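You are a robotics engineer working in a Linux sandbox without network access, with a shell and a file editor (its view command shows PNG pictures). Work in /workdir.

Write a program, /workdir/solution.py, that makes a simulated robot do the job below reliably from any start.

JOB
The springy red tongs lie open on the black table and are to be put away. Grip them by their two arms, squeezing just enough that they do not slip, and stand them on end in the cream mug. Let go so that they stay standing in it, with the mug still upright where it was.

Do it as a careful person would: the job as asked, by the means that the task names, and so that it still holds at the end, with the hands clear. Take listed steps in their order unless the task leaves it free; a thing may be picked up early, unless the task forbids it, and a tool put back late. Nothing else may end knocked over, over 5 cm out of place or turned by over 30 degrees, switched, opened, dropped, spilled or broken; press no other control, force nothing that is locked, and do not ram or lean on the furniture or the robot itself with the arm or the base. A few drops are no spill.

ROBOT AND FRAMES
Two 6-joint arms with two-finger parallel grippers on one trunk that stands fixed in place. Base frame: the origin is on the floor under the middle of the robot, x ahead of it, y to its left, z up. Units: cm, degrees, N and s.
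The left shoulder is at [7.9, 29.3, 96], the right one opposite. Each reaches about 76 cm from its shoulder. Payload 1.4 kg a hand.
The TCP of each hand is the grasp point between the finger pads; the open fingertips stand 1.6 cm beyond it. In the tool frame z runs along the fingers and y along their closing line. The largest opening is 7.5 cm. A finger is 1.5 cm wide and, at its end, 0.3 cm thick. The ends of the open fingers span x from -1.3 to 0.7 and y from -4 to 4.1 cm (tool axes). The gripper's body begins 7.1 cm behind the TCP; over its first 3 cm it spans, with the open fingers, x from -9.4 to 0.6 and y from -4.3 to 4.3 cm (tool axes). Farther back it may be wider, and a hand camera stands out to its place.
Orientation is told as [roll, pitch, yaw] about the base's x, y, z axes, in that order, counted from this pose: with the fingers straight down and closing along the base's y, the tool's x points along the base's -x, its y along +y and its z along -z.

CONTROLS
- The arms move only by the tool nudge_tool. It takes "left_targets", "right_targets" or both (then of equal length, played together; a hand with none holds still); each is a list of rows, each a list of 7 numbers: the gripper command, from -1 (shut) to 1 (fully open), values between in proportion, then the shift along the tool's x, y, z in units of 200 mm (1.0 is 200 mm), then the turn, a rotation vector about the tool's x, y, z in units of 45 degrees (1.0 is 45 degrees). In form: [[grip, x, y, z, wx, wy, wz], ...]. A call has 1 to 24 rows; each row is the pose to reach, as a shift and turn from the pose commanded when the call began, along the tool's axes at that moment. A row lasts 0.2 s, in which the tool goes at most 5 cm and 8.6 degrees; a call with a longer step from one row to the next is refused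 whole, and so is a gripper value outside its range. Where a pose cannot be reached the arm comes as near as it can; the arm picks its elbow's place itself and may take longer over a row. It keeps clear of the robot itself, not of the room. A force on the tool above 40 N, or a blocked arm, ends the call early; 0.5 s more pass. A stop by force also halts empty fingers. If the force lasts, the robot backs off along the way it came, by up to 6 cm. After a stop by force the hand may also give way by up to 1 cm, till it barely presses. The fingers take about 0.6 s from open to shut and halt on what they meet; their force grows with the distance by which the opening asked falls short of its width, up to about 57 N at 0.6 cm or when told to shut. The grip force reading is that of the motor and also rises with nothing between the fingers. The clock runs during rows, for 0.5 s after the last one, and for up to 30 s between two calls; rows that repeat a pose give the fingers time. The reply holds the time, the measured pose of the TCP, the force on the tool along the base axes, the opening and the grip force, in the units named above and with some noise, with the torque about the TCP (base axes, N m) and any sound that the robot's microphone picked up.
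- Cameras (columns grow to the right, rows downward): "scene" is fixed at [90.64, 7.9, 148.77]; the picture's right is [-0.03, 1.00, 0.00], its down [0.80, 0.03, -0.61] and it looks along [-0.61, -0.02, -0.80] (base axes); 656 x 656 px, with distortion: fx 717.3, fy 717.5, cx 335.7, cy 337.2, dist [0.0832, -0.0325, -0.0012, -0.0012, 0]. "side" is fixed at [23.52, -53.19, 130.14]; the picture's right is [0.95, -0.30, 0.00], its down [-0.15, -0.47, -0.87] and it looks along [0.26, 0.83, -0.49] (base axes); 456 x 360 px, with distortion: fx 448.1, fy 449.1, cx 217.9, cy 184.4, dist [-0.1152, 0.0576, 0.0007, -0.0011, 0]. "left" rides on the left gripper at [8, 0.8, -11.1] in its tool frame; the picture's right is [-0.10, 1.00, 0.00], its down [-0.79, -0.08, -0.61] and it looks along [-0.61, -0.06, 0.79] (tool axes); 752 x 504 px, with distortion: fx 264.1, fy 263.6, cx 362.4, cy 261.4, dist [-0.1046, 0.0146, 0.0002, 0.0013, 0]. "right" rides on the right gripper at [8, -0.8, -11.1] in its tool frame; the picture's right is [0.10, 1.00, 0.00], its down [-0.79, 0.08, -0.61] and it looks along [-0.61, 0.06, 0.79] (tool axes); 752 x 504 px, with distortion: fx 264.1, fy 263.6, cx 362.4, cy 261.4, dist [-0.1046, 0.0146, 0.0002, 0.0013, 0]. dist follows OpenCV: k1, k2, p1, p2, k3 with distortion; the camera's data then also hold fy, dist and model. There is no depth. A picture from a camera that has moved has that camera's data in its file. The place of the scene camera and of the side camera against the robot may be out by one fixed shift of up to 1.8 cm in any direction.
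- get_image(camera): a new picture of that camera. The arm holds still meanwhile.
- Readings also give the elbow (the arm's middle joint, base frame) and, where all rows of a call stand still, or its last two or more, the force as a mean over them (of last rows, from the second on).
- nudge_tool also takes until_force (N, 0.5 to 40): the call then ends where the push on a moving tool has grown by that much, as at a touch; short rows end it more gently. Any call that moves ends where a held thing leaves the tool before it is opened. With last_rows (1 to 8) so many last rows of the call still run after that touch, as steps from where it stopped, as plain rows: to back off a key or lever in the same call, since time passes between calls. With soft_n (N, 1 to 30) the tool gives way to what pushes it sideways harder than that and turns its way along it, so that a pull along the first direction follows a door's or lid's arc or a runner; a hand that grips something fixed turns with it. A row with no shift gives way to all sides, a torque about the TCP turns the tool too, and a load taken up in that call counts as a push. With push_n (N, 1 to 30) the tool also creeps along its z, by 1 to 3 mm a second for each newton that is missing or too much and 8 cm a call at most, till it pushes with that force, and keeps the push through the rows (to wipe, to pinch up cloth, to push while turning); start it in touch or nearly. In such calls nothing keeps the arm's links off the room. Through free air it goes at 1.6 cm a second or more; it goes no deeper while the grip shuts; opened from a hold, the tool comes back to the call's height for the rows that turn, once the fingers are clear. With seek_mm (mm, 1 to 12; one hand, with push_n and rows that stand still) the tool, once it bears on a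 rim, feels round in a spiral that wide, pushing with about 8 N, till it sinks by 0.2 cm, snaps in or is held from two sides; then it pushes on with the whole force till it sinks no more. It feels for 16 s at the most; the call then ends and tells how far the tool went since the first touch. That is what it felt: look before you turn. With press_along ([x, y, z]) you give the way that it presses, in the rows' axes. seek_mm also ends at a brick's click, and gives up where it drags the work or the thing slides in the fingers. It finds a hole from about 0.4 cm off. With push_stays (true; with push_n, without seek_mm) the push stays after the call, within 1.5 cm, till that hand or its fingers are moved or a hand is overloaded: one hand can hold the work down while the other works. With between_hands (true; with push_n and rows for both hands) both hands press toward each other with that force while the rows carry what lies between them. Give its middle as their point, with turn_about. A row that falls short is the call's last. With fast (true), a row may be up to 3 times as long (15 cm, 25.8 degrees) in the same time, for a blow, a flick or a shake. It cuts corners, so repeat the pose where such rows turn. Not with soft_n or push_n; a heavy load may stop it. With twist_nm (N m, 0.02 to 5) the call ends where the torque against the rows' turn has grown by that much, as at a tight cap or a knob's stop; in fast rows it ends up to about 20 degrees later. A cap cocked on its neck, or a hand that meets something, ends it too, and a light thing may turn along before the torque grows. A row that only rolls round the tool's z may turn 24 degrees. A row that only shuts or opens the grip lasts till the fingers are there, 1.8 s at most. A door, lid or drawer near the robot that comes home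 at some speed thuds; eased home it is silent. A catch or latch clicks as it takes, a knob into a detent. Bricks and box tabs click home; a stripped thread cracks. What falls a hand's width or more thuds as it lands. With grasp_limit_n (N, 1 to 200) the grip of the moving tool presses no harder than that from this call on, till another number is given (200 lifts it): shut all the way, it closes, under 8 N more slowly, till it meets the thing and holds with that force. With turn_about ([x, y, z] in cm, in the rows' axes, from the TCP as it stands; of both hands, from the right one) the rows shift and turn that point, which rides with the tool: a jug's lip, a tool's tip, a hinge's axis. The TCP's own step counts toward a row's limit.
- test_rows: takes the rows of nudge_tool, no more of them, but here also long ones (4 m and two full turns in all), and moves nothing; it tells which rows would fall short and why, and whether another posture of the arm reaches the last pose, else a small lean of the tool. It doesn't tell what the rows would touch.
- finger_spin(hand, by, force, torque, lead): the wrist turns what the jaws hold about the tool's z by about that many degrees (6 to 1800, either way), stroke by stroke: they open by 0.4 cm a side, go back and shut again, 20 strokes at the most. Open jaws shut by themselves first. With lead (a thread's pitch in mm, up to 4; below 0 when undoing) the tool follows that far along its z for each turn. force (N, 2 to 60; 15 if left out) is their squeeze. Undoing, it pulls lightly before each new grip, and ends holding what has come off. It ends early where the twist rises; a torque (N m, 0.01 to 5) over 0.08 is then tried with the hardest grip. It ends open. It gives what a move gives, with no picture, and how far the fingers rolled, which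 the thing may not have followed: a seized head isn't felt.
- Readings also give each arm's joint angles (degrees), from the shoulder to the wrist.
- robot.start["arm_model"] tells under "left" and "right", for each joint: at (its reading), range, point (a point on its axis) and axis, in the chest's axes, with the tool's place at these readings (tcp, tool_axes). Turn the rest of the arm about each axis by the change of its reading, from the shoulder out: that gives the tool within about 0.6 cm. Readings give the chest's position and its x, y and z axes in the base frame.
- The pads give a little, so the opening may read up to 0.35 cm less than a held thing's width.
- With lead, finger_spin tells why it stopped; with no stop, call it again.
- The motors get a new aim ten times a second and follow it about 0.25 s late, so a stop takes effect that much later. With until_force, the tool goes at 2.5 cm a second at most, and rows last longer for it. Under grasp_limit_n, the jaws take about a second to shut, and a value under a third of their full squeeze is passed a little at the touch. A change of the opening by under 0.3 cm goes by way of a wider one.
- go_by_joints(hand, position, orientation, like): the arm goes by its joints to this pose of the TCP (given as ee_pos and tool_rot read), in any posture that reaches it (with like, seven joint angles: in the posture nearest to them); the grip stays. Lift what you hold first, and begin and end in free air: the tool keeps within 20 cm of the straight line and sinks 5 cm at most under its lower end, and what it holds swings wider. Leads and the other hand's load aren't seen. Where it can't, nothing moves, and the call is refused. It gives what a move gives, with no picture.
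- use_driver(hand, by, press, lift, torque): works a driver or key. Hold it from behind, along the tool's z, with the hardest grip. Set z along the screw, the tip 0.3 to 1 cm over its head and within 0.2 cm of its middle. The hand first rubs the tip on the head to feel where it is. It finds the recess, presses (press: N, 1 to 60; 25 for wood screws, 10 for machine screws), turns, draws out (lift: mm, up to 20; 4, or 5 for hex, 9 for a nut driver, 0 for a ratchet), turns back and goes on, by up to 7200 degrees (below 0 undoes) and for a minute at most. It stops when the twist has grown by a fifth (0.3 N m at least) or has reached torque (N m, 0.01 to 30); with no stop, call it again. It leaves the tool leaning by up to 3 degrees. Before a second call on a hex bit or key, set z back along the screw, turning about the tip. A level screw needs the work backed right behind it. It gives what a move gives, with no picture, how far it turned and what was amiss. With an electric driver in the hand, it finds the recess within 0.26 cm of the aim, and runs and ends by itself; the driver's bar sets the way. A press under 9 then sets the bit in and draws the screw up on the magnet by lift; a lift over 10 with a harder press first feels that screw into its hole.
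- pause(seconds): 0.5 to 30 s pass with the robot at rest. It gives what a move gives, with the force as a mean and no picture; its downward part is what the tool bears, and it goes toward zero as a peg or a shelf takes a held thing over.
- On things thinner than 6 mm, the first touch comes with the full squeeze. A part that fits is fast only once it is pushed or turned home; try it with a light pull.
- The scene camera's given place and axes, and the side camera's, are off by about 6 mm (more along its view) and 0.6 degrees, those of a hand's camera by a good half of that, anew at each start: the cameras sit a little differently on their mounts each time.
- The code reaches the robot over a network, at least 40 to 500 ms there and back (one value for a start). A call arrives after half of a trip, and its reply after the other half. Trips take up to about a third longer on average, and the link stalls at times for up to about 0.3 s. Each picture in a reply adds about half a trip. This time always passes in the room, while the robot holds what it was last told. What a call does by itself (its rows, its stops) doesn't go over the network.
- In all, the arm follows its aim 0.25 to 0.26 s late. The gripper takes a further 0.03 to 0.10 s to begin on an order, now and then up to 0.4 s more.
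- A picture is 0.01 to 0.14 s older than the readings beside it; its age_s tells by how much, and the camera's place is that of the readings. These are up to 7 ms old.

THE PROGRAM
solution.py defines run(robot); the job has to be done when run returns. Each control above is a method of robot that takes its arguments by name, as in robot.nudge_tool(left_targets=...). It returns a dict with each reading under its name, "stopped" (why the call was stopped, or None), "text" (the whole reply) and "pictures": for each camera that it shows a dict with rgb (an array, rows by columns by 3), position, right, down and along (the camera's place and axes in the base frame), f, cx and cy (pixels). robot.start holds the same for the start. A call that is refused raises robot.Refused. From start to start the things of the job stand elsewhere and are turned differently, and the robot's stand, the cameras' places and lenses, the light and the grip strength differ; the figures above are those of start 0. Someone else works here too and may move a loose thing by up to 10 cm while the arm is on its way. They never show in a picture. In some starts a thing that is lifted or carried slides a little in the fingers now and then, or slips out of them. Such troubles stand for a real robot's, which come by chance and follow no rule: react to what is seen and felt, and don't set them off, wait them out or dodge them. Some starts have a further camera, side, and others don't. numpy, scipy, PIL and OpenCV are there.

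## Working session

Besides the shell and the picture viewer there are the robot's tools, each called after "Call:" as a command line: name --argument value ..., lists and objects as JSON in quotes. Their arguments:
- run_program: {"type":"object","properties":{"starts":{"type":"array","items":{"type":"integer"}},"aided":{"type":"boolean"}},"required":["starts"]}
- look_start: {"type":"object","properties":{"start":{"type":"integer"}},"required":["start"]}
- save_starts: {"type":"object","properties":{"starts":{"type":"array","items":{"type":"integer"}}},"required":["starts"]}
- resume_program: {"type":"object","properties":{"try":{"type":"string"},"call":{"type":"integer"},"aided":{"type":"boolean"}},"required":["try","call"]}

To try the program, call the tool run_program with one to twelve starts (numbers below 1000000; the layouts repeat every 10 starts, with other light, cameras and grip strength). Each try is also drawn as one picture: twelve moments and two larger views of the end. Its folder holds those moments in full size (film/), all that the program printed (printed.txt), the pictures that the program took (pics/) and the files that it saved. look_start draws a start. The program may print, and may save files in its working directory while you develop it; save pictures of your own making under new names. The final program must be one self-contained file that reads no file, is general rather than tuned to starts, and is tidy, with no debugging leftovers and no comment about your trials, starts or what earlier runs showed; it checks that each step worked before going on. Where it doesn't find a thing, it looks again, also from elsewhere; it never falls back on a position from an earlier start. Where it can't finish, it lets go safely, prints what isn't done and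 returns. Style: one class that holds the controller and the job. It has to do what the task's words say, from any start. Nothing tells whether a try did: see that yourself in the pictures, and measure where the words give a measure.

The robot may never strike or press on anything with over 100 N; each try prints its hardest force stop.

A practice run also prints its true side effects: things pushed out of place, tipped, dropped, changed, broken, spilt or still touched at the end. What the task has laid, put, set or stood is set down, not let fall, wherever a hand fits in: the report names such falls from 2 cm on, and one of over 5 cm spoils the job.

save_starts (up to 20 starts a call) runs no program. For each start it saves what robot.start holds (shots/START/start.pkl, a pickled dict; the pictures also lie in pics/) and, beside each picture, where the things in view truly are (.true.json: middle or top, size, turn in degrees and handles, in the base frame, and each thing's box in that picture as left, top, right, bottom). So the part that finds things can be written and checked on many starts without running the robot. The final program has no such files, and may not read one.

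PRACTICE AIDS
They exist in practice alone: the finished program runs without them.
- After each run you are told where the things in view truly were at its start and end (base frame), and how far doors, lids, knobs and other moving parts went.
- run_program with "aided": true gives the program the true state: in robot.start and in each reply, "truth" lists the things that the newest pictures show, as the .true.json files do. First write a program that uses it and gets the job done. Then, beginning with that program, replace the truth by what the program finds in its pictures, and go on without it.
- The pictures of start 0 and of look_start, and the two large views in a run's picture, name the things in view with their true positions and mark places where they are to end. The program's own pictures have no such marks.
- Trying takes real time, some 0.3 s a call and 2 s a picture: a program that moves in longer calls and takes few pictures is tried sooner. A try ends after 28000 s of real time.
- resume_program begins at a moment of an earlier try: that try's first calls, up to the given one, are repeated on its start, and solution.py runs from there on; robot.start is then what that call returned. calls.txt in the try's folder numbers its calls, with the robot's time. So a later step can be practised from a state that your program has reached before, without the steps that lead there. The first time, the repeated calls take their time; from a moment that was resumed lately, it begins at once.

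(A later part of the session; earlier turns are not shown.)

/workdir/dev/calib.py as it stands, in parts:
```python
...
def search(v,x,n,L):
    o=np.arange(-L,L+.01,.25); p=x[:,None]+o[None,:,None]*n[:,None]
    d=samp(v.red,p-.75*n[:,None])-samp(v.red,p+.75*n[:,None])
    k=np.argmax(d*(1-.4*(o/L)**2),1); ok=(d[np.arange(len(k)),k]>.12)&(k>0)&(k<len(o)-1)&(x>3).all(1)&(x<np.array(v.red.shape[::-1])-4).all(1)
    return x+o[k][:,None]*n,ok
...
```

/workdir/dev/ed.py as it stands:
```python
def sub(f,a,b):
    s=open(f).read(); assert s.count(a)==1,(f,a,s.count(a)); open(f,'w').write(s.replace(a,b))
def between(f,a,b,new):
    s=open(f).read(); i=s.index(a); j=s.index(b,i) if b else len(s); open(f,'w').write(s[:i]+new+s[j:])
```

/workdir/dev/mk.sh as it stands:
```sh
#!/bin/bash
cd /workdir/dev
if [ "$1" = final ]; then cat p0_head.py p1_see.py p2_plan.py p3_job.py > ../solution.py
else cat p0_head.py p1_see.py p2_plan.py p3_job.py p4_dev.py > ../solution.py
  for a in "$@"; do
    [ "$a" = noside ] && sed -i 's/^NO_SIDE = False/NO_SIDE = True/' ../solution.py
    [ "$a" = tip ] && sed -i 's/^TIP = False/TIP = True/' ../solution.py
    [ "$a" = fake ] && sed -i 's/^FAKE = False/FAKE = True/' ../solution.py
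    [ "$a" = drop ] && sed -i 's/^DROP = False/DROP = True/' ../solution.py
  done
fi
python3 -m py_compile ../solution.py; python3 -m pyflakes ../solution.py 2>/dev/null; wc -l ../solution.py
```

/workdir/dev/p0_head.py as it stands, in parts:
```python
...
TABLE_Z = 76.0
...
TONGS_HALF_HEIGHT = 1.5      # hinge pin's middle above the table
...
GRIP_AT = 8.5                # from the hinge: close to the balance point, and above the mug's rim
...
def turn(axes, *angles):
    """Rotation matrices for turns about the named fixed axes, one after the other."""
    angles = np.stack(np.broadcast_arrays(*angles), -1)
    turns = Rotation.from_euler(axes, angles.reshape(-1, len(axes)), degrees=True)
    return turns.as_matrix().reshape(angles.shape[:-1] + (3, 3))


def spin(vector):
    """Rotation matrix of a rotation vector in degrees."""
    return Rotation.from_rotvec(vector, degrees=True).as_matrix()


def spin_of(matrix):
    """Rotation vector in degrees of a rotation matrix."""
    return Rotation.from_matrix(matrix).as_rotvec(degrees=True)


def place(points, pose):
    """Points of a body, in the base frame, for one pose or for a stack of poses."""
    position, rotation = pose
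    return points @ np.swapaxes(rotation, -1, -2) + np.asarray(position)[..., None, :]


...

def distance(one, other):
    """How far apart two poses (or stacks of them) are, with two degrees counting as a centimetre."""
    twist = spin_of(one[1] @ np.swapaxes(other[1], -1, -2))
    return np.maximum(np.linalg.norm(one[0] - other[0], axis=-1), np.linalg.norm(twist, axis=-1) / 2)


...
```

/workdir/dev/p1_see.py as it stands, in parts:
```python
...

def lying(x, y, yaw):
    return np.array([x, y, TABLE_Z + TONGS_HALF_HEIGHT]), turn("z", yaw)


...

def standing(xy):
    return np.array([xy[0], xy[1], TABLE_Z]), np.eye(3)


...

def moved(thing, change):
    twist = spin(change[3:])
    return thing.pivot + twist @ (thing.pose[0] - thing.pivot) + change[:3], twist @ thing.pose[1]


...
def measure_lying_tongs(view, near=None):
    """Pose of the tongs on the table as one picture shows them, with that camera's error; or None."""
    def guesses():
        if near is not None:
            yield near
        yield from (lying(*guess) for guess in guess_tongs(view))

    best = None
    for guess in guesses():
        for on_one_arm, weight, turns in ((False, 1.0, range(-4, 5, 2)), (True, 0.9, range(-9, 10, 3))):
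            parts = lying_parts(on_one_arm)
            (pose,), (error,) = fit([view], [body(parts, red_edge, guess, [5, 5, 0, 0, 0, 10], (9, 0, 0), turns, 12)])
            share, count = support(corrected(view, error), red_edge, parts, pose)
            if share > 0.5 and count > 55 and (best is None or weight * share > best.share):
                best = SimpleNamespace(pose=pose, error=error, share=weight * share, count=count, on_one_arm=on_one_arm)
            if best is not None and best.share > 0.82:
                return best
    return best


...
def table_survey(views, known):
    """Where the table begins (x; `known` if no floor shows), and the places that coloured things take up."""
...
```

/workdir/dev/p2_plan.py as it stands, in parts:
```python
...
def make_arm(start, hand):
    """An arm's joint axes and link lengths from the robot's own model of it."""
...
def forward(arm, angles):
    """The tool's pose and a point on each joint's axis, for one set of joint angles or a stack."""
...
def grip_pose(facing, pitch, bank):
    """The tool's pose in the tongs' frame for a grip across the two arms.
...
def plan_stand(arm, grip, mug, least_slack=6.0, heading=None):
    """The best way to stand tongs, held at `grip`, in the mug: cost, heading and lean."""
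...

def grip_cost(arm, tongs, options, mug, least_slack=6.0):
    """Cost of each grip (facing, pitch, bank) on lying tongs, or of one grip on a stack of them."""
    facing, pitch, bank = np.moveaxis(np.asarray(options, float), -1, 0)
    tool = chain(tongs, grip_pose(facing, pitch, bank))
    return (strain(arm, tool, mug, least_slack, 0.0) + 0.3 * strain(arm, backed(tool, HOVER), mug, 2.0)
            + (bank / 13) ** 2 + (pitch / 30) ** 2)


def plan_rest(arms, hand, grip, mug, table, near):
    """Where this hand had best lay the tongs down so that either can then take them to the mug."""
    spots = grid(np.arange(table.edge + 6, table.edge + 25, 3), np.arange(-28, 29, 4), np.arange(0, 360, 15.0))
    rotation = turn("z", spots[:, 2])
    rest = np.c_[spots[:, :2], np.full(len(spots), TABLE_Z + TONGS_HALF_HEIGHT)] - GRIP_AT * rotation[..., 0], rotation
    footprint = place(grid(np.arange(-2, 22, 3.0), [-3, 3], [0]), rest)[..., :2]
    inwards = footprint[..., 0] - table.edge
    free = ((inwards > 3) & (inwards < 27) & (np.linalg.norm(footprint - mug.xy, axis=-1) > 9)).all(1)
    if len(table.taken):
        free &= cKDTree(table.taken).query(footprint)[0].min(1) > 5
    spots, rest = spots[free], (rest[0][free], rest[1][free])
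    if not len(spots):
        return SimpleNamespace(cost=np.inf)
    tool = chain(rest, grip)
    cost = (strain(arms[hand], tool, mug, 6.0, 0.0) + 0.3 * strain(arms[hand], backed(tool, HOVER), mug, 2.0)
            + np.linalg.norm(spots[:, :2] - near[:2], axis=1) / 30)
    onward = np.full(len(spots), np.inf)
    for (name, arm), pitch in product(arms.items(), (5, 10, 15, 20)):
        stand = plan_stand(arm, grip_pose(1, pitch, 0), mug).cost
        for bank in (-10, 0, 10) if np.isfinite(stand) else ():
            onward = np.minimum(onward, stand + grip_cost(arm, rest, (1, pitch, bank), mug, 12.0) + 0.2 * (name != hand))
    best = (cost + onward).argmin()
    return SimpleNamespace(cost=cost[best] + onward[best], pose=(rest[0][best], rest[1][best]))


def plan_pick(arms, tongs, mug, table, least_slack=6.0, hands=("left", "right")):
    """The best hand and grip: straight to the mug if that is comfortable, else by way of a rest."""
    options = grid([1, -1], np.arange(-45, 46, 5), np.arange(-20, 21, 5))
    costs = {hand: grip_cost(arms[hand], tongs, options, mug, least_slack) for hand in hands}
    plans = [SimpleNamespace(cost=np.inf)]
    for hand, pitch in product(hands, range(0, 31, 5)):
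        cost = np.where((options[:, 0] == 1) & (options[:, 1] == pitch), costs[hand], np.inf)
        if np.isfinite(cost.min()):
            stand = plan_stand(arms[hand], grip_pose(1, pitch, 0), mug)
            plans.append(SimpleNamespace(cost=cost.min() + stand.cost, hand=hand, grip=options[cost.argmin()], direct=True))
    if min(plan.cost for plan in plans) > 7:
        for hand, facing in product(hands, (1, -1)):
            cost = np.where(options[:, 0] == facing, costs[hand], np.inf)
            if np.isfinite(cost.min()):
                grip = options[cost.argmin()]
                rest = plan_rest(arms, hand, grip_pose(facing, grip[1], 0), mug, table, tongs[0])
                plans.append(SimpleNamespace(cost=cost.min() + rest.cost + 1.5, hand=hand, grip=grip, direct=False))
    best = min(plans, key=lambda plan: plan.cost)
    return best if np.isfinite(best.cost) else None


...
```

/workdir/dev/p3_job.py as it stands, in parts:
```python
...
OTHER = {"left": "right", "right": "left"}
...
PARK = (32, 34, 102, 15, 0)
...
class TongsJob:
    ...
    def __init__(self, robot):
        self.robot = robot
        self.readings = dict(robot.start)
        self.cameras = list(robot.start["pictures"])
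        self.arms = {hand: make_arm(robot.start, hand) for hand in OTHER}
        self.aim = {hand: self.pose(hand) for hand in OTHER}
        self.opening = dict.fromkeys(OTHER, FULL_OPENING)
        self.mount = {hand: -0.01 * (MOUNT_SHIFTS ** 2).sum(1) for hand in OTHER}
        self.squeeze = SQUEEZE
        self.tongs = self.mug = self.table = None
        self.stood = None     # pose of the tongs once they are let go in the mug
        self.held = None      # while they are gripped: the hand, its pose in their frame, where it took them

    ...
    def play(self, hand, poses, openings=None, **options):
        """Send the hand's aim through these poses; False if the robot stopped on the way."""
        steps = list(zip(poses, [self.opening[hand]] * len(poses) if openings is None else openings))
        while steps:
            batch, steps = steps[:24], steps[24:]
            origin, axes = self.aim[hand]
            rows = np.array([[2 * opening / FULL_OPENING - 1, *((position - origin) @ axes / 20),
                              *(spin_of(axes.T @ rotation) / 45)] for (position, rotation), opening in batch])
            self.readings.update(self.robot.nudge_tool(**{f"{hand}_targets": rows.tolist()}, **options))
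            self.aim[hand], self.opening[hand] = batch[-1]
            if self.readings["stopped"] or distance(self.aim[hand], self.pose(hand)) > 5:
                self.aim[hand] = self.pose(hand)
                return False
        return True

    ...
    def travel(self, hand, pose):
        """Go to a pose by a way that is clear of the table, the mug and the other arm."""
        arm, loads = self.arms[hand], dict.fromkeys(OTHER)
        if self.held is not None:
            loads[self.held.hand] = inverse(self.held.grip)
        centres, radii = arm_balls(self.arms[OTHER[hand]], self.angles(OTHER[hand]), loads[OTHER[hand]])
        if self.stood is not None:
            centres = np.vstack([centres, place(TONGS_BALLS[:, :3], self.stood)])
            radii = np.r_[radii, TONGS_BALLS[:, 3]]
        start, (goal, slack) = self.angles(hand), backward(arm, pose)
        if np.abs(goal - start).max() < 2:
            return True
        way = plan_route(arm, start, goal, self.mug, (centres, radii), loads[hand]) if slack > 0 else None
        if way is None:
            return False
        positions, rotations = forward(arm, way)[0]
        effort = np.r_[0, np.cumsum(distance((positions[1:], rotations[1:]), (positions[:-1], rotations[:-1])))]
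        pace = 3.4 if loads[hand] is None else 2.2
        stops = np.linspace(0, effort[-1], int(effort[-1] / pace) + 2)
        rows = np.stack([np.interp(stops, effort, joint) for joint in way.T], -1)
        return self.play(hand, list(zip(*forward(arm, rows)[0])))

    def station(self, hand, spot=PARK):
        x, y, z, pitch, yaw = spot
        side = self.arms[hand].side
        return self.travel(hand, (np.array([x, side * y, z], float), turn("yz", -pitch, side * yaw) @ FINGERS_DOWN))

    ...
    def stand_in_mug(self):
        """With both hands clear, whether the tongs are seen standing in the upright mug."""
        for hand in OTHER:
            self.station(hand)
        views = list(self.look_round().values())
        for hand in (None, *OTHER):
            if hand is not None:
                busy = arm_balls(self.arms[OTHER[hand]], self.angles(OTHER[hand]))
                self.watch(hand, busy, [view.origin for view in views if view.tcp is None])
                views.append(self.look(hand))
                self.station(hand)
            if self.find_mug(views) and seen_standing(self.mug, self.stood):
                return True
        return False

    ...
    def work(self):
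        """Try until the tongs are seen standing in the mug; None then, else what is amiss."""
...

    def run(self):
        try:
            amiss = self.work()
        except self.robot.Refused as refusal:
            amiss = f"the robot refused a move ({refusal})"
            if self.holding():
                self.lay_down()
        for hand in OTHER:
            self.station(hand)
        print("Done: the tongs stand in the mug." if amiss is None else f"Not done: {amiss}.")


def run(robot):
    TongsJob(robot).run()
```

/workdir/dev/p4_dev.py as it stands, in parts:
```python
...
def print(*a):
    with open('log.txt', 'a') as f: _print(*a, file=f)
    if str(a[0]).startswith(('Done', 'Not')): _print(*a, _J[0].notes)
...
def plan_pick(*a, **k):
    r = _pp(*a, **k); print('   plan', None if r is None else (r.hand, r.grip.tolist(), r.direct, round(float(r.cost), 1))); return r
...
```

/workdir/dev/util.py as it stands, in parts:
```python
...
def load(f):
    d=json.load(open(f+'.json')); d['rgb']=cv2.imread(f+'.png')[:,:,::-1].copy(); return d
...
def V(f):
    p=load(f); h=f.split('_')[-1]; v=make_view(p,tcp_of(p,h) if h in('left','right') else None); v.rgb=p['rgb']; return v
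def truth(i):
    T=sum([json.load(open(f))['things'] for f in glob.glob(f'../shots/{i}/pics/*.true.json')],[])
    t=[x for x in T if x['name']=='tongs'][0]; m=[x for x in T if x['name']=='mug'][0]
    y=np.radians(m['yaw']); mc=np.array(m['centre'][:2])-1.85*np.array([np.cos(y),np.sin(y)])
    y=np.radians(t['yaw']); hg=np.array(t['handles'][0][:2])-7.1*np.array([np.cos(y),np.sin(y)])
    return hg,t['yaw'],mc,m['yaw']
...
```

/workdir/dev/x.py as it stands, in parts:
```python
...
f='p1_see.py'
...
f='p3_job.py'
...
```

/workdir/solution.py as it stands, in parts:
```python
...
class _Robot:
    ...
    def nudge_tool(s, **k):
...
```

```bash
cd /workdir/dev && cat > t9.py <<'EOF'
import re,glob,numpy as np
for d in sorted(glob.glob('../runs/0[0-2]*')):
    try: L=open(d+'/log.txt').read().split('\n')
    except: continue
    P=[]
    for l in L:
        if l.startswith('shut') or 'TIP' in l: break
        m=re.search(r'lying #(\d+).*T h\[([-\d.]+), ([-\d.]+), [\d.]+\] yaw ([-\d.]+).* M \[ *([-\d.]+) +([-\d.]+)',l)
        if m: P.append([float(x) for x in m.groups()])
    P=np.array(P)
    for a,b in zip(P[:-1],P[1:]):
        if np.linalg.norm(a[1:3]-b[1:3])>1 or np.linalg.norm(a[4:]-b[4:])>0.5: print(d[8:],int(a[0]),int(b[0]),a[1:4],'->',b[1:4],'d',(b-a)[1:4].round(1),round(np.linalg.norm(a[1:3]-b[1:3]),1),'mug',(b-a)[4:].round(1))
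EOF
python3 t9.py; ls t*.py; head -40 t5.py
```

```text
008_start12 11 15 [ 55.7  -0.6 -78. ] -> [ 56.3   5.2 -72. ] d [0.6 5.8 6. ] 5.8 mug [0. 0.]
008_start7 11 13 [  46.6   13.6 -158. ] -> [ 46.4   7.4 175. ] d [-2.00e-01 -6.20e+00  3.33e+02] 6.2 mug [0. 0.]
008_start7 27 31 [ 46.4   7.4 175. ] -> [  46.3    6.  -173. ] d [-1.00e-01 -1.40e+00 -3.48e+02] 1.4 mug [0. 0.]
011_start22 14 17 [ 55.7  -0.6 -78. ] -> [ 47.7  -5.4 -41. ] d [-8.  -4.8 37. ] 9.3 mug [0. 0.]
012_start16 9 11 [ 56.6  15.6 144. ] -> [ 62.   15.5 158. ] d [ 5.4 -0.1 14. ] 5.4 mug [0. 0.]
012_start29 9 13 [ 55.7  19.9 158. ] -> [ 49.   17.2 133. ] d [ -6.7  -2.7 -25. ] 7.2 mug [0. 0.]
013_start44 11 13 [60.9 11.6 93. ] -> [55.3 16.2 69. ] d [ -5.6   4.6 -24. ] 7.2 mug [0. 0.]
013_start45 11 13 [  60.3   15.4 -121. ] -> [  65.    21.9 -110. ] d [ 4.7  6.5 11. ] 8.0 mug [0. 0.]
014_start43 11 14 [49.7 10.7 48. ] -> [48.2 17.1 22. ] d [ -1.5   6.4 -26. ] 6.6 mug [0. 0.]
014_start45 11 13 [  60.3   15.4 -121. ] -> [  62.8    5.3 -160. ] d [  2.5 -10.1 -39. ] 10.4 mug [0. 0.]
014_start54 11 15 [60.9 11.6 93. ] -> [60.9 19.2 83. ] d [  0.    7.6 -10. ] 7.6 mug [0. 0.]
014_start57 11 15 [  46.6   13.6 -158. ] -> [  55.4   14.  -150. ] d [8.8 0.4 8. ] 8.8 mug [0. 0.]
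016_start70 11 15 [45.2  4.4 53. ] -> [42.9  9.4 35. ] d [ -2.3   5.  -18. ] 5.5 mug [0. 0.]
016_start72 11 15 [ 55.7  -0.6 -78. ] -> [ 46.   -4.9 -33. ] d [-9.7 -4.3 45. ] 10.6 mug [0. 0.]
016_start75 11 13 [  60.3   15.4 -121. ] -> [  66.6   14.5 -128. ] d [ 6.3 -0.9 -7. ] 6.4 mug [0. 0.]
017_start78 11 14 [  46.7   13.3 -147. ] -> [  55.9   13.4 -141. ] d [9.2 0.1 6. ] 9.2 mug [0. 0.]
020_start82 11 15 [ 55.7  -0.6 -78. ] -> [ 49.8  -2.9 -52. ] d [-5.9 -2.3 26. ] 6.3 mug [0. 0.]
020_start88 11 14 [  46.7   13.3 -147. ] -> [ 51.2   3.5 175. ] d [  4.5  -9.8 322. ] 10.8 mug [0. 0.]
021_start75 9 23 [ 58.    8.1 -96. ] -> [  54.8    8.5 -104. ] d [-3.2  0.4 -8. ] 3.2 mug [0. 0.]
022_start62 9 11 [ 55.7  -0.6 -78. ] -> [  62.5   -1.8 -107. ] d [  6.8  -1.2 -29. ] 6.9 mug [0. 0.]
022_start83 9 13 [49.7 10.7 48. ] -> [60.3  9.6 68. ] d [10.6 -1.1 20. ] 10.7 mug [0. 0.]
022_start86 9 11 [ 56.6  15.6 144. ] -> [  61.7   24.4 -167. ] d [   5.1    8.8 -311. ] 10.2 mug [0. 0.]
023_start67 9 13 [  46.6   13.6 -158. ] -> [  54.7   11.3 -152. ] d [ 8.1 -2.3  6. ] 8.4 mug [0. 0.]
023_start80 9 13 [45.2  4.4 53. ] -> [51. -2. 93.] d [ 5.8 -6.4 40. ] 8.6 mug [0. 0.]
023_start90 9 12 [45.2  4.4 53. ] -> [45.8 -3.3 73. ] d [ 0.6 -7.7 20. ] 7.7 mug [0. 0.]
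023_start93 9 13 [49.7 10.7 48. ] -> [53.  5. 75.] d [ 3.3 -5.7 27. ] 6.6 mug [0. 0.]
023_start99 9 12 [ 55.7  19.9 158. ] -> [ 61.7  20.2 170. ] d [ 6.   0.3 12. ] 6.0 mug [0. 0.]
t1.py
t2.py
t5.py
t6.py
t7.py
t8.py
t9.py
exec(open('util.py').read())
ims=[]
for run in ('013_start43','013_start45','008_start7'):
    fs=sorted(glob.glob(f'../runs/{run}/pics/*.png'))
    for f in fs[-4:]+([x for x in fs if 'left' in x][5:9] if run=='008_start7' else []):
        v=V(f[:-4]); t0=time.time(); r=measure_lying_tongs(v)
        print(f[8:], None if r is None else (r.on_one_arm, round(r.share,2), r.count, place(np.array([[7.1,0,0]]),r.pose)[0], round(spin_of(r.pose[1])[2])), round(time.time()-t0,1))
        if r: ims.append(crop(corrected(v,r.error),[(lying_parts(r.on_one_arm),r.pose)],label=f[8:].replace('pics/','')))
sheet(ims,5)
bad=0
for i in range(20):
    for f in sorted(glob.glob(f'../shots/{i}/pics/*.png')):
        r=measure_lying_tongs(V(f[:-4])); hg,yaw,_,_=truth(i)
        if r and (r.on_one_arm or np.linalg.norm(r.pose[0][:2]-hg)>3.5): print(f,r.on_one_arm,r.share,r.count,r.pose[0][:2]-hg)
```

```bash
cd /workdir/dev && cat > t10.py <<'EOF'
exec(open('util.py').read())
rng=np.random.default_rng(int(sys.argv[1]))
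for i in range(int(sys.argv[1]),10,2):
    st=pickle.load(open(f'../shots/{i}/start.pkl','rb')); arms={h:make_arm(st,h) for h in('left','right')}
    hg,yaw,mc,my=truth(i); mug=SimpleNamespace(xy=mc,handle=my)
    tb=table_survey([V(f[:-4]) for f in sorted(glob.glob(f'../shots/{i}/pics/*.png'))],30)
    mid=hg+9*turn('z',yaw)[:2,0]; n=0; bad=[]; tight=[]; ind=0
    while n<50:
        a=rng.uniform(0,2*np.pi); m=mid+rng.uniform(5,10)*np.array([np.cos(a),np.sin(a)]); y=yaw+rng.uniform(-45,45)
        pose=lying(*(m-9*turn('z',y)[:2,0]),y); fp=place(np.array([[s,t*(0.8+0.115*max(s,0)),0] for s in np.arange(-2,20.1,2) for t in(-1,1)]),pose)[:,:2]
        hd=mc+6*turn('z',my)[:2,0]
        if np.linalg.norm(fp-mc,axis=1).min()<5 or np.linalg.norm(fp-hd,axis=1).min()<2.5 or fp[:,0].min()<tb.edge-2: continue
        n+=1
        p=plan_pick(arms,pose,mug,tb)
        if p is None:
            p=plan_pick(arms,pose,mug,tb,least_slack=1.5)
            (bad if p is None else tight).append((*m.round(0).tolist(),round(y),round(np.linalg.norm(fp-mc,axis=1).min()-3.95,1)))
        if p is not None: ind+=not p.direct
    print(i,'mug',mc,'indirect',ind,'tight',len(tight),'BAD',len(bad),bad,flush=True)
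EOF
(python3 t10.py 0 > o0.txt &  python3 t10.py 1 > o1.txt; wait); sed 's/np.float64//g' o0.txt o1.txt
```

```text
0 mug [65.83  4.14] indirect 6 tight 0 BAD 0 []
2 mug [ 60.58 -20.8 ] indirect 19 tight 0 BAD 0 []
4 mug [63.04 -6.87] indirect 15 tight 1 BAD 3 [(68.0, 14.0, 64, (6.8)), (67.0, 9.0, 85, (1.6)), (67.0, 10.0, 83, (2.8))]
6 mug [57.44  0.34] indirect 28 tight 0 BAD 0 []
8 mug [ 47.43 -10.91] indirect 3 tight 0 BAD 0 []
1 mug [59.59 -5.95] indirect 44 tight 0 BAD 0 []
3 mug [63.14 -7.33] indirect 21 tight 0 BAD 0 []
5 mug [ 44.42 -13.8 ] indirect 18 tight 0 BAD 0 []
7 mug [40.96 -2.26] indirect 8 tight 0 BAD 0 []
9 mug [51.57  3.26] indirect 27 tight 0 BAD 1 [(54.0, 14.0, 181, (4.4))]
```

```bash
cd /workdir/dev && cat > t11.py <<'EOF'
exec(open('util.py').read())
rng=np.random.default_rng(int(sys.argv[1]))
st=pickle.load(open(f'../shots/0/start.pkl','rb')); arms={h:make_arm(st,h) for h in('left','right')}
n=0; ind=0; tight=0; second=0
while n<200:
    edge=rng.choice([32,37,42]); tb=SimpleNamespace(edge=edge,taken=np.zeros((0,2)))
    m=np.array([rng.uniform(44,62),rng.uniform(-22,22)]); y=rng.uniform(0,360); mc=np.array([rng.uniform(max(40,edge+7),67),rng.uniform(-24,24)]); my=rng.uniform(0,360)
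    pose=lying(*(m-9*turn('z',y)[:2,0]),y); fp=place(np.array([[s,t*(0.8+0.115*max(s,0)),0] for s in np.arange(-2,20.1,2) for t in(-1,1)]),pose)[:,:2]
    hd=mc+6*turn('z',my)[:2,0]
    if np.linalg.norm(fp-mc,axis=1).min()<7 or np.linalg.norm(fp-hd,axis=1).min()<4 or fp[:,0].min()<edge or not 14<np.linalg.norm(m-mc)<33: continue
    n+=1; mug=SimpleNamespace(xy=mc,handle=my)
    p=plan_pick(arms,pose,mug,tb)
    if p is None: p=plan_pick(arms,pose,mug,tb,least_slack=1.5); tight+=1
    if p is None: print('BAD',edge,m,round(y),mc,round(my),flush=True); continue
    if not p.direct:
        ind+=1; r=plan_rest(arms,p.hand,grip_pose(*p.grip[:2],0),mug,tb,m); q=plan_pick(arms,r.pose,mug,tb)
        if q is None or not q.direct: second+=1; print('SECOND',edge,m,round(y),mc,q and q.cost,flush=True)
print(n,'indirect',ind,'tight',tight,'second',second)
EOF
(timeout 550 python3 t11.py 0 > o0.txt &  timeout 550 python3 t11.py 1 > o1.txt; wait); cat o0.txt o1.txt
```

```text
200 indirect 84 tight 0 second 0
200 indirect 78 tight 1 second 0
```

```bash
cd /workdir/dev && python3 - <<'EOF'
from ed import *
sub('p3_job.py','''        """Send the hand's aim through these poses; False if the robot stopped on the way."""''','''        """Send the hand's aim through these poses; False if the robot refused, stopped or fell far short."""''')
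sub('p3_job.py','''            self.readings.update(self.robot.nudge_tool(**{f"{hand}_targets": rows.tolist()}, **options))
''','''            try:
                self.readings.update(self.robot.nudge_tool(**{f"{hand}_targets": rows.tolist()}, **options))
            except self.robot.Refused:
                return False
''')
sub('p3_job.py','self.pose(hand)) > 5:','self.pose(hand)) > 4:')
between('p3_job.py','    def run(self):','        for hand in OTHER:\n            self.station(hand)\n        print','''    def run(self):
        amiss = self.work()
''')
EOF
./mk.sh final; cat > chk.py <<'EOF'
import ast,re,collections
s=open('/workdir/solution.py').read(); t=ast.parse(s)
for i,l in enumerate(s.split('\n'),1):
    if len(l)>118: print('long',i,len(l))
words=collections.Counter(re.findall(r'[A-Za-z_]\w*',s))
for n in ast.walk(t):
    if isinstance(n,(ast.FunctionDef,ast.ClassDef)):
        if words[n.name]<2: print('unused',n.name)
        if not ast.get_docstring(n): print('nodoc',n.name,end='; ')
        if isinstance(n,ast.FunctionDef):
            loads={x.id for x in ast.walk(n) if isinstance(x,ast.Name) and isinstance(x.ctx,ast.Load)}
            st={x.id for x in ast.walk(n) if isinstance(x,ast.Name) and isinstance(x.ctx,ast.Store)}|{a.arg for a in n.args.args}
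            if st-loads-{'_'}: print('unusedvar',n.name,st-loads-{'_'})
print([w for w,c in words.items() if c==1 and w.isupper()])
attrs=collections.Counter(x.attr for x in ast.walk(t) if isinstance(x,ast.Attribute) and isinstance(x.ctx,ast.Load))
for n in ast.walk(t):
    if isinstance(n,ast.Call) and getattr(n.func,'id','')=='SimpleNamespace':
        print([k.arg for k in n.keywords if k.arg and not attrs[k.arg]] or '',end='')
    if isinstance(n,ast.Attribute) and isinstance(n.ctx,ast.Store) and not attrs[n.attr]: print('attr',n.attr)
EOF
python3 chk.py; grep -n "hands=\|hands\b" ../solution.py | head; grep -h "SHORT" ../runs/01[0-2]*/log.txt ../runs/02[0-3]*/log.txt | head
```

```text
1226 ../solution.py
long 443 120
long 708 119
long 724 121
long 738 124
nodoc inverse; nodoc shifted; nodoc circle; nodoc lying; nodoc standing; nodoc in_picture; nodoc moved; nodoc run; nodoc ring; nodoc state; nodoc misfit; nodoc guesses; nodoc gaps; unused __init__
nodoc __init__; nodoc pose; nodoc angles; nodoc station; nodoc set_fingers; nodoc look_round; nodoc sight_mugs; nodoc run; ['N', 'INTER_LINEAR', 'BORDER_REPLICATE', 'V', 'BORDER_CONSTANT', 'MORPH_OPEN', 'CC_STAT_AREA']
729:def plan_pick(arms, tongs, mug, table, least_slack=6.0, hands=("left", "right")):
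732:    costs = {hand: grip_cost(arms[hand], tongs, options, mug, least_slack) for hand in hands}
734:    for hand, pitch in product(hands, range(0, 31, 5)):
740:        for hand, facing in product(hands, (1, -1)):
968:        """Find the lying tongs and the mug, moving the hands and their cameras about if need be."""
1170:        """With both hands clear, whether the tongs are seen standing in the upright mug."""
   SHORT #33 1 [0.13 0.1  2.57] [-1.29 -3.12 -0.04] [ 22.9  36.   88.8 -26.4  87.6   1.1] time_s: 47.8
   SHORT #32 2 [0.24 0.01 2.98] [-1.76 -3.3  -0.09] [ 30.3  40.3  79.3 -17.5  78.9   0.5] time_s: 44.2
   SHORT #33 1 [ 0.33 -0.08  3.28] [-1.85 -3.98 -0.03] [ 30.2  40.1  79.1 -17.4  78.9   0.5] time_s: 45.1
```

```bash
cd /workdir/dev && python3 - <<'EOF'
from ed import *
sub('p3_job.py','self.pose(hand)) > 4:','self.pose(hand)) > 5:')
sub('p3_job.py','''        return self.play(hand, list(zip(*forward(arm, rows)[0])))
''','''        poses = list(zip(*forward(arm, rows)[0]))
        return self.play(hand, [halfway(self.aim[hand], poses[0]), *poses])
''')
sub('p0_head.py','def distance(','''def halfway(one, other):
    return (one[0] + other[0]) / 2, spin(spin_of(other[1] @ one[1].T) / 2) @ one[1]


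def distance(''')
sub('p2_plan.py',', least_slack=6.0, hands=("left", "right")):',', least_slack=6.0):')
sub('p2_plan.py','for hand in hands}','for hand in arms}')
sub('p2_plan.py','product(hands, range(0, 31, 5))','product(arms, range(0, 31, 5))')
sub('p2_plan.py','product(hands, (1, -1))','product(arms, (1, -1))')
sub('p2_plan.py','''            stand = plan_stand(arms[hand], grip_pose(1, pitch, 0), mug)
            plans.append(SimpleNamespace(cost=cost.min() + stand.cost, hand=hand, grip=options[cost.argmin()], direct=True))
''','''            grip, stand = options[cost.argmin()], plan_stand(arms[hand], grip_pose(1, pitch, 0), mug)
            plans.append(SimpleNamespace(cost=cost.min() + stand.cost, hand=hand, grip=grip, direct=True))
''')
sub('p2_plan.py','''        stand = plan_stand(arm, grip_pose(1, pitch, 0), mug).cost
        for bank in (-10, 0, 10) if np.isfinite(stand) else ():
            onward = np.minimum(onward, stand + grip_cost(arm, rest, (1, pitch, bank), mug, 12.0) + 0.2 * (name != hand))
''','''        stand = plan_stand(arm, grip_pose(1, pitch, 0), mug).cost + 0.2 * (name != hand)
        for bank in (-10, 0, 10) if np.isfinite(stand) else ():
            onward = np.minimum(onward, stand + grip_cost(arm, rest, (1, pitch, bank), mug, 12.0))
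''')
sub('p2_plan.py','''    rest = np.c_[spots[:, :2], np.full(len(spots), TABLE_Z + TONGS_HALF_HEIGHT)] - GRIP_AT * rotation[..., 0], rotation
''','''    middles = np.c_[spots[:, :2], np.full(len(spots), TABLE_Z + TONGS_HALF_HEIGHT)]
    rest = middles - GRIP_AT * rotation[..., 0], rotation
''')
sub('p1_see.py','''                best = SimpleNamespace(pose=pose, error=error, share=weight * share, count=count, on_one_arm=on_one_arm)
''','''                best = SimpleNamespace(pose=pose, error=error, share=weight * share, count=count,
                                       on_one_arm=on_one_arm)
''')
sub('p1_see.py','''def lying(x, y, yaw):
''','''def lying(x, y, yaw):
    """Pose of tongs that lie on the table with their hinge here."""
''')
sub('p1_see.py','''def standing(xy):
''','''def standing(xy):
    """Pose of a mug that stands here."""
''')
sub('p1_see.py','''def moved(thing, change):
''','''def moved(thing, change):
    """A thing's pose after a shift, and a turn about its pivot."""
''')
sub('p3_job.py','''    def station(self, hand, spot=PARK):
''','''    def station(self, hand, spot=PARK):
        """Take a hand to its parking place or to one of the lookouts."""
''')
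sub('p3_job.py','''        self.stood = None     # pose of the tongs once they are let go in the mug
''','''        self.stood = None     # pose of the tongs while they may be standing in the mug
''')
EOF
./mk.sh final; python3 chk.py | grep -v nodoc; grep -n -i "start [0-9]\|trial\|debug\|truth\|open(\|pickle\|imwrite" ../solution.py
```

```text
1237 ../solution.py
```

Call:
run_program --starts '[1100,1101,1102,1103,1104,1105,1106,1107,1108,1109]'

```text
start 1100: the program ran to its end; ended at 95 s after 58 calls; force stops 0; side effects: none; picture: runs/024_start1100/film.png
truly, at the start (base frame, cm): tongs middle [45.7, 6.9, 77.5], turned 53.0 degrees; used mug top [65.8, 4.1, 76.7], turned -97.0 degrees; mug middle [65.6, 2.3, 80.7], turned -97.0 degrees; small screw lid middle [71.0, -14.0, 76.7], turned -90.0 degrees
truly, at the end (base frame, cm): tongs middle [65.4, 3.1, 86.9], turned 110.0 degrees; used mug top [65.8, 4.1, 76.7], turned -97.0 degrees
truly, parts that move: syrup pump slides from 0 (shut) to 13 (open) mm: -0 at the start, -0 to -0 on the way, -0 at the end; scale tare button slides from 0 (shut) to 2 (open) mm: -0 at the start, -0 to -0 on the way, -0 at the end; scale power button slides from 0 (shut) to 2 (open) mm: -0 at the start, -0 to -0 on the way, -0 at the end
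Done: the tongs stand in the mug.

start 1101: the program ran to its end; ended at 128 s after 90 calls; force stops 0; side effects: none; picture: runs/024_start1101/film.png
truly, at the start (base frame, cm): tongs middle [58.2, 11.5, 77.5], turned 173.0 degrees; mug middle [58.0, -6.9, 80.7], turned -149.0 degrees; leaf crumb middle [66.5, 17.0, 76.1], turned 30.0 degrees; small screw lid middle [66.0, -19.0, 76.7], turned -90.0 degrees; leaf crumb middle [70.0, 7.0, 76.1], turned -80.0 degrees
truly, at the end (base frame, cm): tongs middle [58.9, -7.0, 86.9], turned 30.0 degrees; used mug top [59.5, -6.0, 76.7], turned -149.0 degrees; mug middle [58.0, -6.9, 80.7], turned -149.0 degrees
truly, parts that move: scale tare button slides from 0 (shut) to 2 (open) mm: -0 at the start, -0 to -0 on the way, -0 at the end; scale power button slides from 0 (shut) to 2 (open) mm: -0 at the start, -0 to -0 on the way, -0 at the end; syrup pump slides from 0 (shut) to 13 (open) mm: -0 at the start, -0 to -0 on the way, -0 at the end
Done: the tongs stand in the mug.

start 1102: the program ran to its end; ended at 89 s after 60 calls; force stops 0; side effects: none; picture: runs/024_start1102/film.png
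truly, at the start (base frame, cm): tongs middle [57.3, -2.6, 77.5], turned -78.0 degrees; used mug top [60.6, -20.8, 76.7], turned -77.0 degrees; mug middle [61.0, -22.6, 80.7], turned -77.0 degrees
truly, at the end (base frame, cm): tongs middle [60.3, -21.9, 86.9], turned 145.0 degrees; used mug top [60.6, -20.8, 76.7], turned -77.0 degrees; mug middle [61.0, -22.6, 80.7], turned -77.0 degrees
truly, parts that move: scale tare button slides from 0 (shut) to 2 (open) mm: -0 at the start, -0 to -0 on the way, -0 at the end; scale power button slides from 0 (shut) to 2 (open) mm: -0 at the start, -0 to -0 on the way, -0 at the end; syrup pump slides from 0 (shut) to 13 (open) mm: -0 at the start, -0 to -0 on the way, -0 at the end
Done: the tongs stand in the mug.

start 1103: the program ran to its end; ended at 84 s after 58 calls; force stops 0; side effects: none; picture: runs/024_start1103/film.png
truly, at the start (base frame, cm): tongs middle [50.5, 13.2, 77.5], turned 48.0 degrees; used mug top [63.1, -7.3, 76.7], turned 160.0 degrees; mug middle [61.4, -6.7, 80.7], turned 160.0 degrees
truly, at the end (base frame, cm): tongs middle [62.5, -8.3, 86.9], turned -27.0 degrees; used mug top [63.1, -7.4, 76.7], turned 160.0 degrees
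truly, parts that move: scale tare button slides from 0 (shut) to 2 (open) mm: -0 at the start, -0 to -0 on the way, -0 at the end; scale power button slides from 0 (shut) to 2 (open) mm: -0 at the start, -0 to -0 on the way, -0 at the end; syrup pump slides from 0 (shut) to 13 (open) mm: -0 at the start, -0 to -0 on the way, -0 at the end
Done: the tongs stand in the mug.

start 1104: the program ran to its end; ended at 76 s after 60 calls; force stops 0; side effects: none; picture: runs/024_start1104/film.png
truly, at the start (base frame, cm): tongs middle [59.7, 13.9, 77.5], turned 93.0 degrees; used mug top [63.1, -6.9, 76.7], turned -69.0 degrees; mug middle [63.7, -8.6, 80.7], turned -69.0 degrees
truly, at the end (base frame, cm): tongs middle [62.4, -7.8, 86.9], turned 53.0 degrees; used mug top [63.1, -6.9, 76.7], turned -69.0 degrees
truly, parts that move: scale tare button slides from 0 (shut) to 2 (open) mm: -0 at the start, -0 to -0 on the way, -0 at the end; scale power button slides from 0 (shut) to 2 (open) mm: -0 at the start, -0 to -0 on the way, -0 at the end; syrup pump slides from 0 (shut) to 13 (open) mm: -0 at the start, -0 to -0 on the way, -0 at the end
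Done: the tongs stand in the mug.

start 1105: the program ran to its end; ended at 80 s after 62 calls; force stops 0; side effects: none; picture: runs/024_start1105/film.png
truly, at the start (base frame, cm): tongs middle [60.1, 12.8, 77.5], turned -121.0 degrees; used mug top [44.4, -13.8, 76.7], turned -151.0 degrees; mug middle [42.8, -14.7, 80.7], turned -151.0 degrees; small screw lid middle [71.0, -19.0, 76.7], turned -90.0 degrees
truly, at the end (base frame, cm): tongs middle [43.4, -13.9, 86.9], turned 72.0 degrees; used mug top [44.4, -13.8, 76.7], turned -151.0 degrees; mug middle [42.8, -14.7, 80.7], turned -151.0 degrees
truly, parts that move: scale tare button slides from 0 (shut) to 2 (open) mm: -0 at the start, -0 to -0 on the way, -0 at the end; scale power button slides from 0 (shut) to 2 (open) mm: -0 at the start, -0 to -0 on the way, -0 at the end; syrup pump slides from 0 (shut) to 13 (open) mm: -0 at the start, -0 to -0 on the way, -0 at the end
Done: the tongs stand in the mug.

start 1106: the program ran to its end; ended at 142 s after 91 calls; force stops 0; side effects: none; picture: runs/024_start1106/film.png
truly, at the start (base frame, cm): tongs middle [54.1, 16.0, 77.5], turned 144.0 degrees; used mug top [57.5, 0.3, 76.7], turned -51.0 degrees; mug middle [58.6, -1.1, 80.7], turned -51.0 degrees; small screw lid middle [71.0, -14.0, 76.7], turned -90.0 degrees
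truly, at the end (base frame, cm): tongs middle [56.9, -0.8, 86.9], turned 48.0 degrees; used mug top [57.5, 0.3, 76.7], turned -51.0 degrees
truly, parts that move: scale tare button slides from 0 (shut) to 2 (open) mm: -0 at the start, -0 to -0 on the way, -0 at the end; syrup pump slides from 0 (shut) to 13 (open) mm: -0 at the start, -0 to -0 on the way, -0 at the end; scale power button slides from 0 (shut) to 2 (open) mm: -0 at the start, -0 to -0 on the way, -0 at the end
Done: the tongs stand in the mug.

start 1107: the program ran to its end; ended at 82 s after 58 calls; force stops 0; side effects: none; picture: runs/024_start1107/film.png
truly, at the start (base frame, cm): tongs middle [44.9, 11.7, 77.5], turned -158.0 degrees; used mug top [40.9, -2.3, 76.7], turned -129.0 degrees; mug middle [39.8, -3.7, 80.7], turned -129.0 degrees
truly, at the end (base frame, cm): tongs middle [39.9, -2.8, 86.9], turned 81.0 degrees; used mug top [40.9, -2.3, 76.7], turned -129.0 degrees; mug middle [39.8, -3.7, 80.7], turned -129.0 degrees; small screw lid middle [66.0, -19.0, 76.7], turned -90.0 degrees
truly, parts that move: scale tare button slides from 0 (shut) to 2 (open) mm: -0 at the start, -0 to -0 on the way, -0 at the end; scale power button slides from 0 (shut) to 2 (open) mm: -0 at the start, -0 to -0 on the way, -0 at the end
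Done: the tongs stand in the mug.

start 1108: the program ran to its end; ended at 80 s after 55 calls; force stops 0; side effects: none; picture: runs/024_start1108/film.png
truly, at the start (base frame, cm): tongs middle [45.4, 11.1, 77.5], turned -147.0 degrees; used mug top [47.4, -10.9, 76.7], turned -136.0 degrees; mug middle [46.1, -12.2, 80.7], turned -136.0 degrees
truly, at the end (base frame, cm): tongs middle [46.6, -11.7, 86.9], turned 73.0 degrees; used mug top [47.4, -10.9, 76.7], turned -136.0 degrees; mug middle [46.1, -12.2, 80.7], turned -136.0 degrees
truly, parts that move: scale tare button slides from 0 (shut) to 2 (open) mm: -0 at the start, -0 to -0 on the way, -0 at the end; scale power button slides from 0 (shut) to 2 (open) mm: -0 at the start, -0 to -0 on the way, -0 at the end
Done: the tongs stand in the mug.

start 1109: the program ran to its end; ended at 142 s after 83 calls; force stops 0; side effects: none; picture: runs/024_start1109/film.png
truly, at the start (base frame, cm): tongs middle [53.1, 19.8, 77.5], turned 158.0 degrees; used mug top [51.6, 3.3, 76.7], turned 70.0 degrees; mug middle [52.2, 5.0, 80.7], turned 70.0 degrees; small screw lid middle [66.0, -14.0, 76.7], turned -90.0 degrees; open packing jar middle [72.5, -21.5, 81.2], turned -75.0 degrees
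truly, at the end (base frame, cm): tongs middle [50.9, 2.5, 87.0], turned -27.0 degrees; used mug top [51.6, 3.3, 76.7], turned 70.0 degrees; mug middle [52.2, 5.0, 80.7], turned 70.0 degrees
truly, parts that move: scale tare button slides from 0 (shut) to 2 (open) mm: -0 at the start, -0 to -0 on the way, -0 at the end; scale power button slides from 0 (shut) to 2 (open) mm: -0 at the start, -0 to -0 on the way, -0 at the end; syrup pump slides from 0 (shut) to 13 (open) mm: -0 at the start, -0 to -0 on the way, -0 at the end
Done: the tongs stand in the mug.
```

```bash
cd /workdir && ls runs | tail -15 && ls runs/024_start1100 runs/024_start1100/film && wc -l solution.py
```

```text
023_start90
023_start91
023_start93
023_start96
023_start99
024_start1100
024_start1101
024_start1102
024_start1103
024_start1104
024_start1105
024_start1106
024_start1107
024_start1108
024_start1109
runs/024_start1100:
calls.txt
film
film.png
pics
printed.txt
solution.py

runs/024_start1100/film:
00_0s.png
01_6s.png
02_13s.png
03_28s.png
04_37s.png
05_50s.png
06_57s.png
07_62s.png
08_69s.png
09_75s.png
10_90s.png
11_95s.png
1237 solution.py
```

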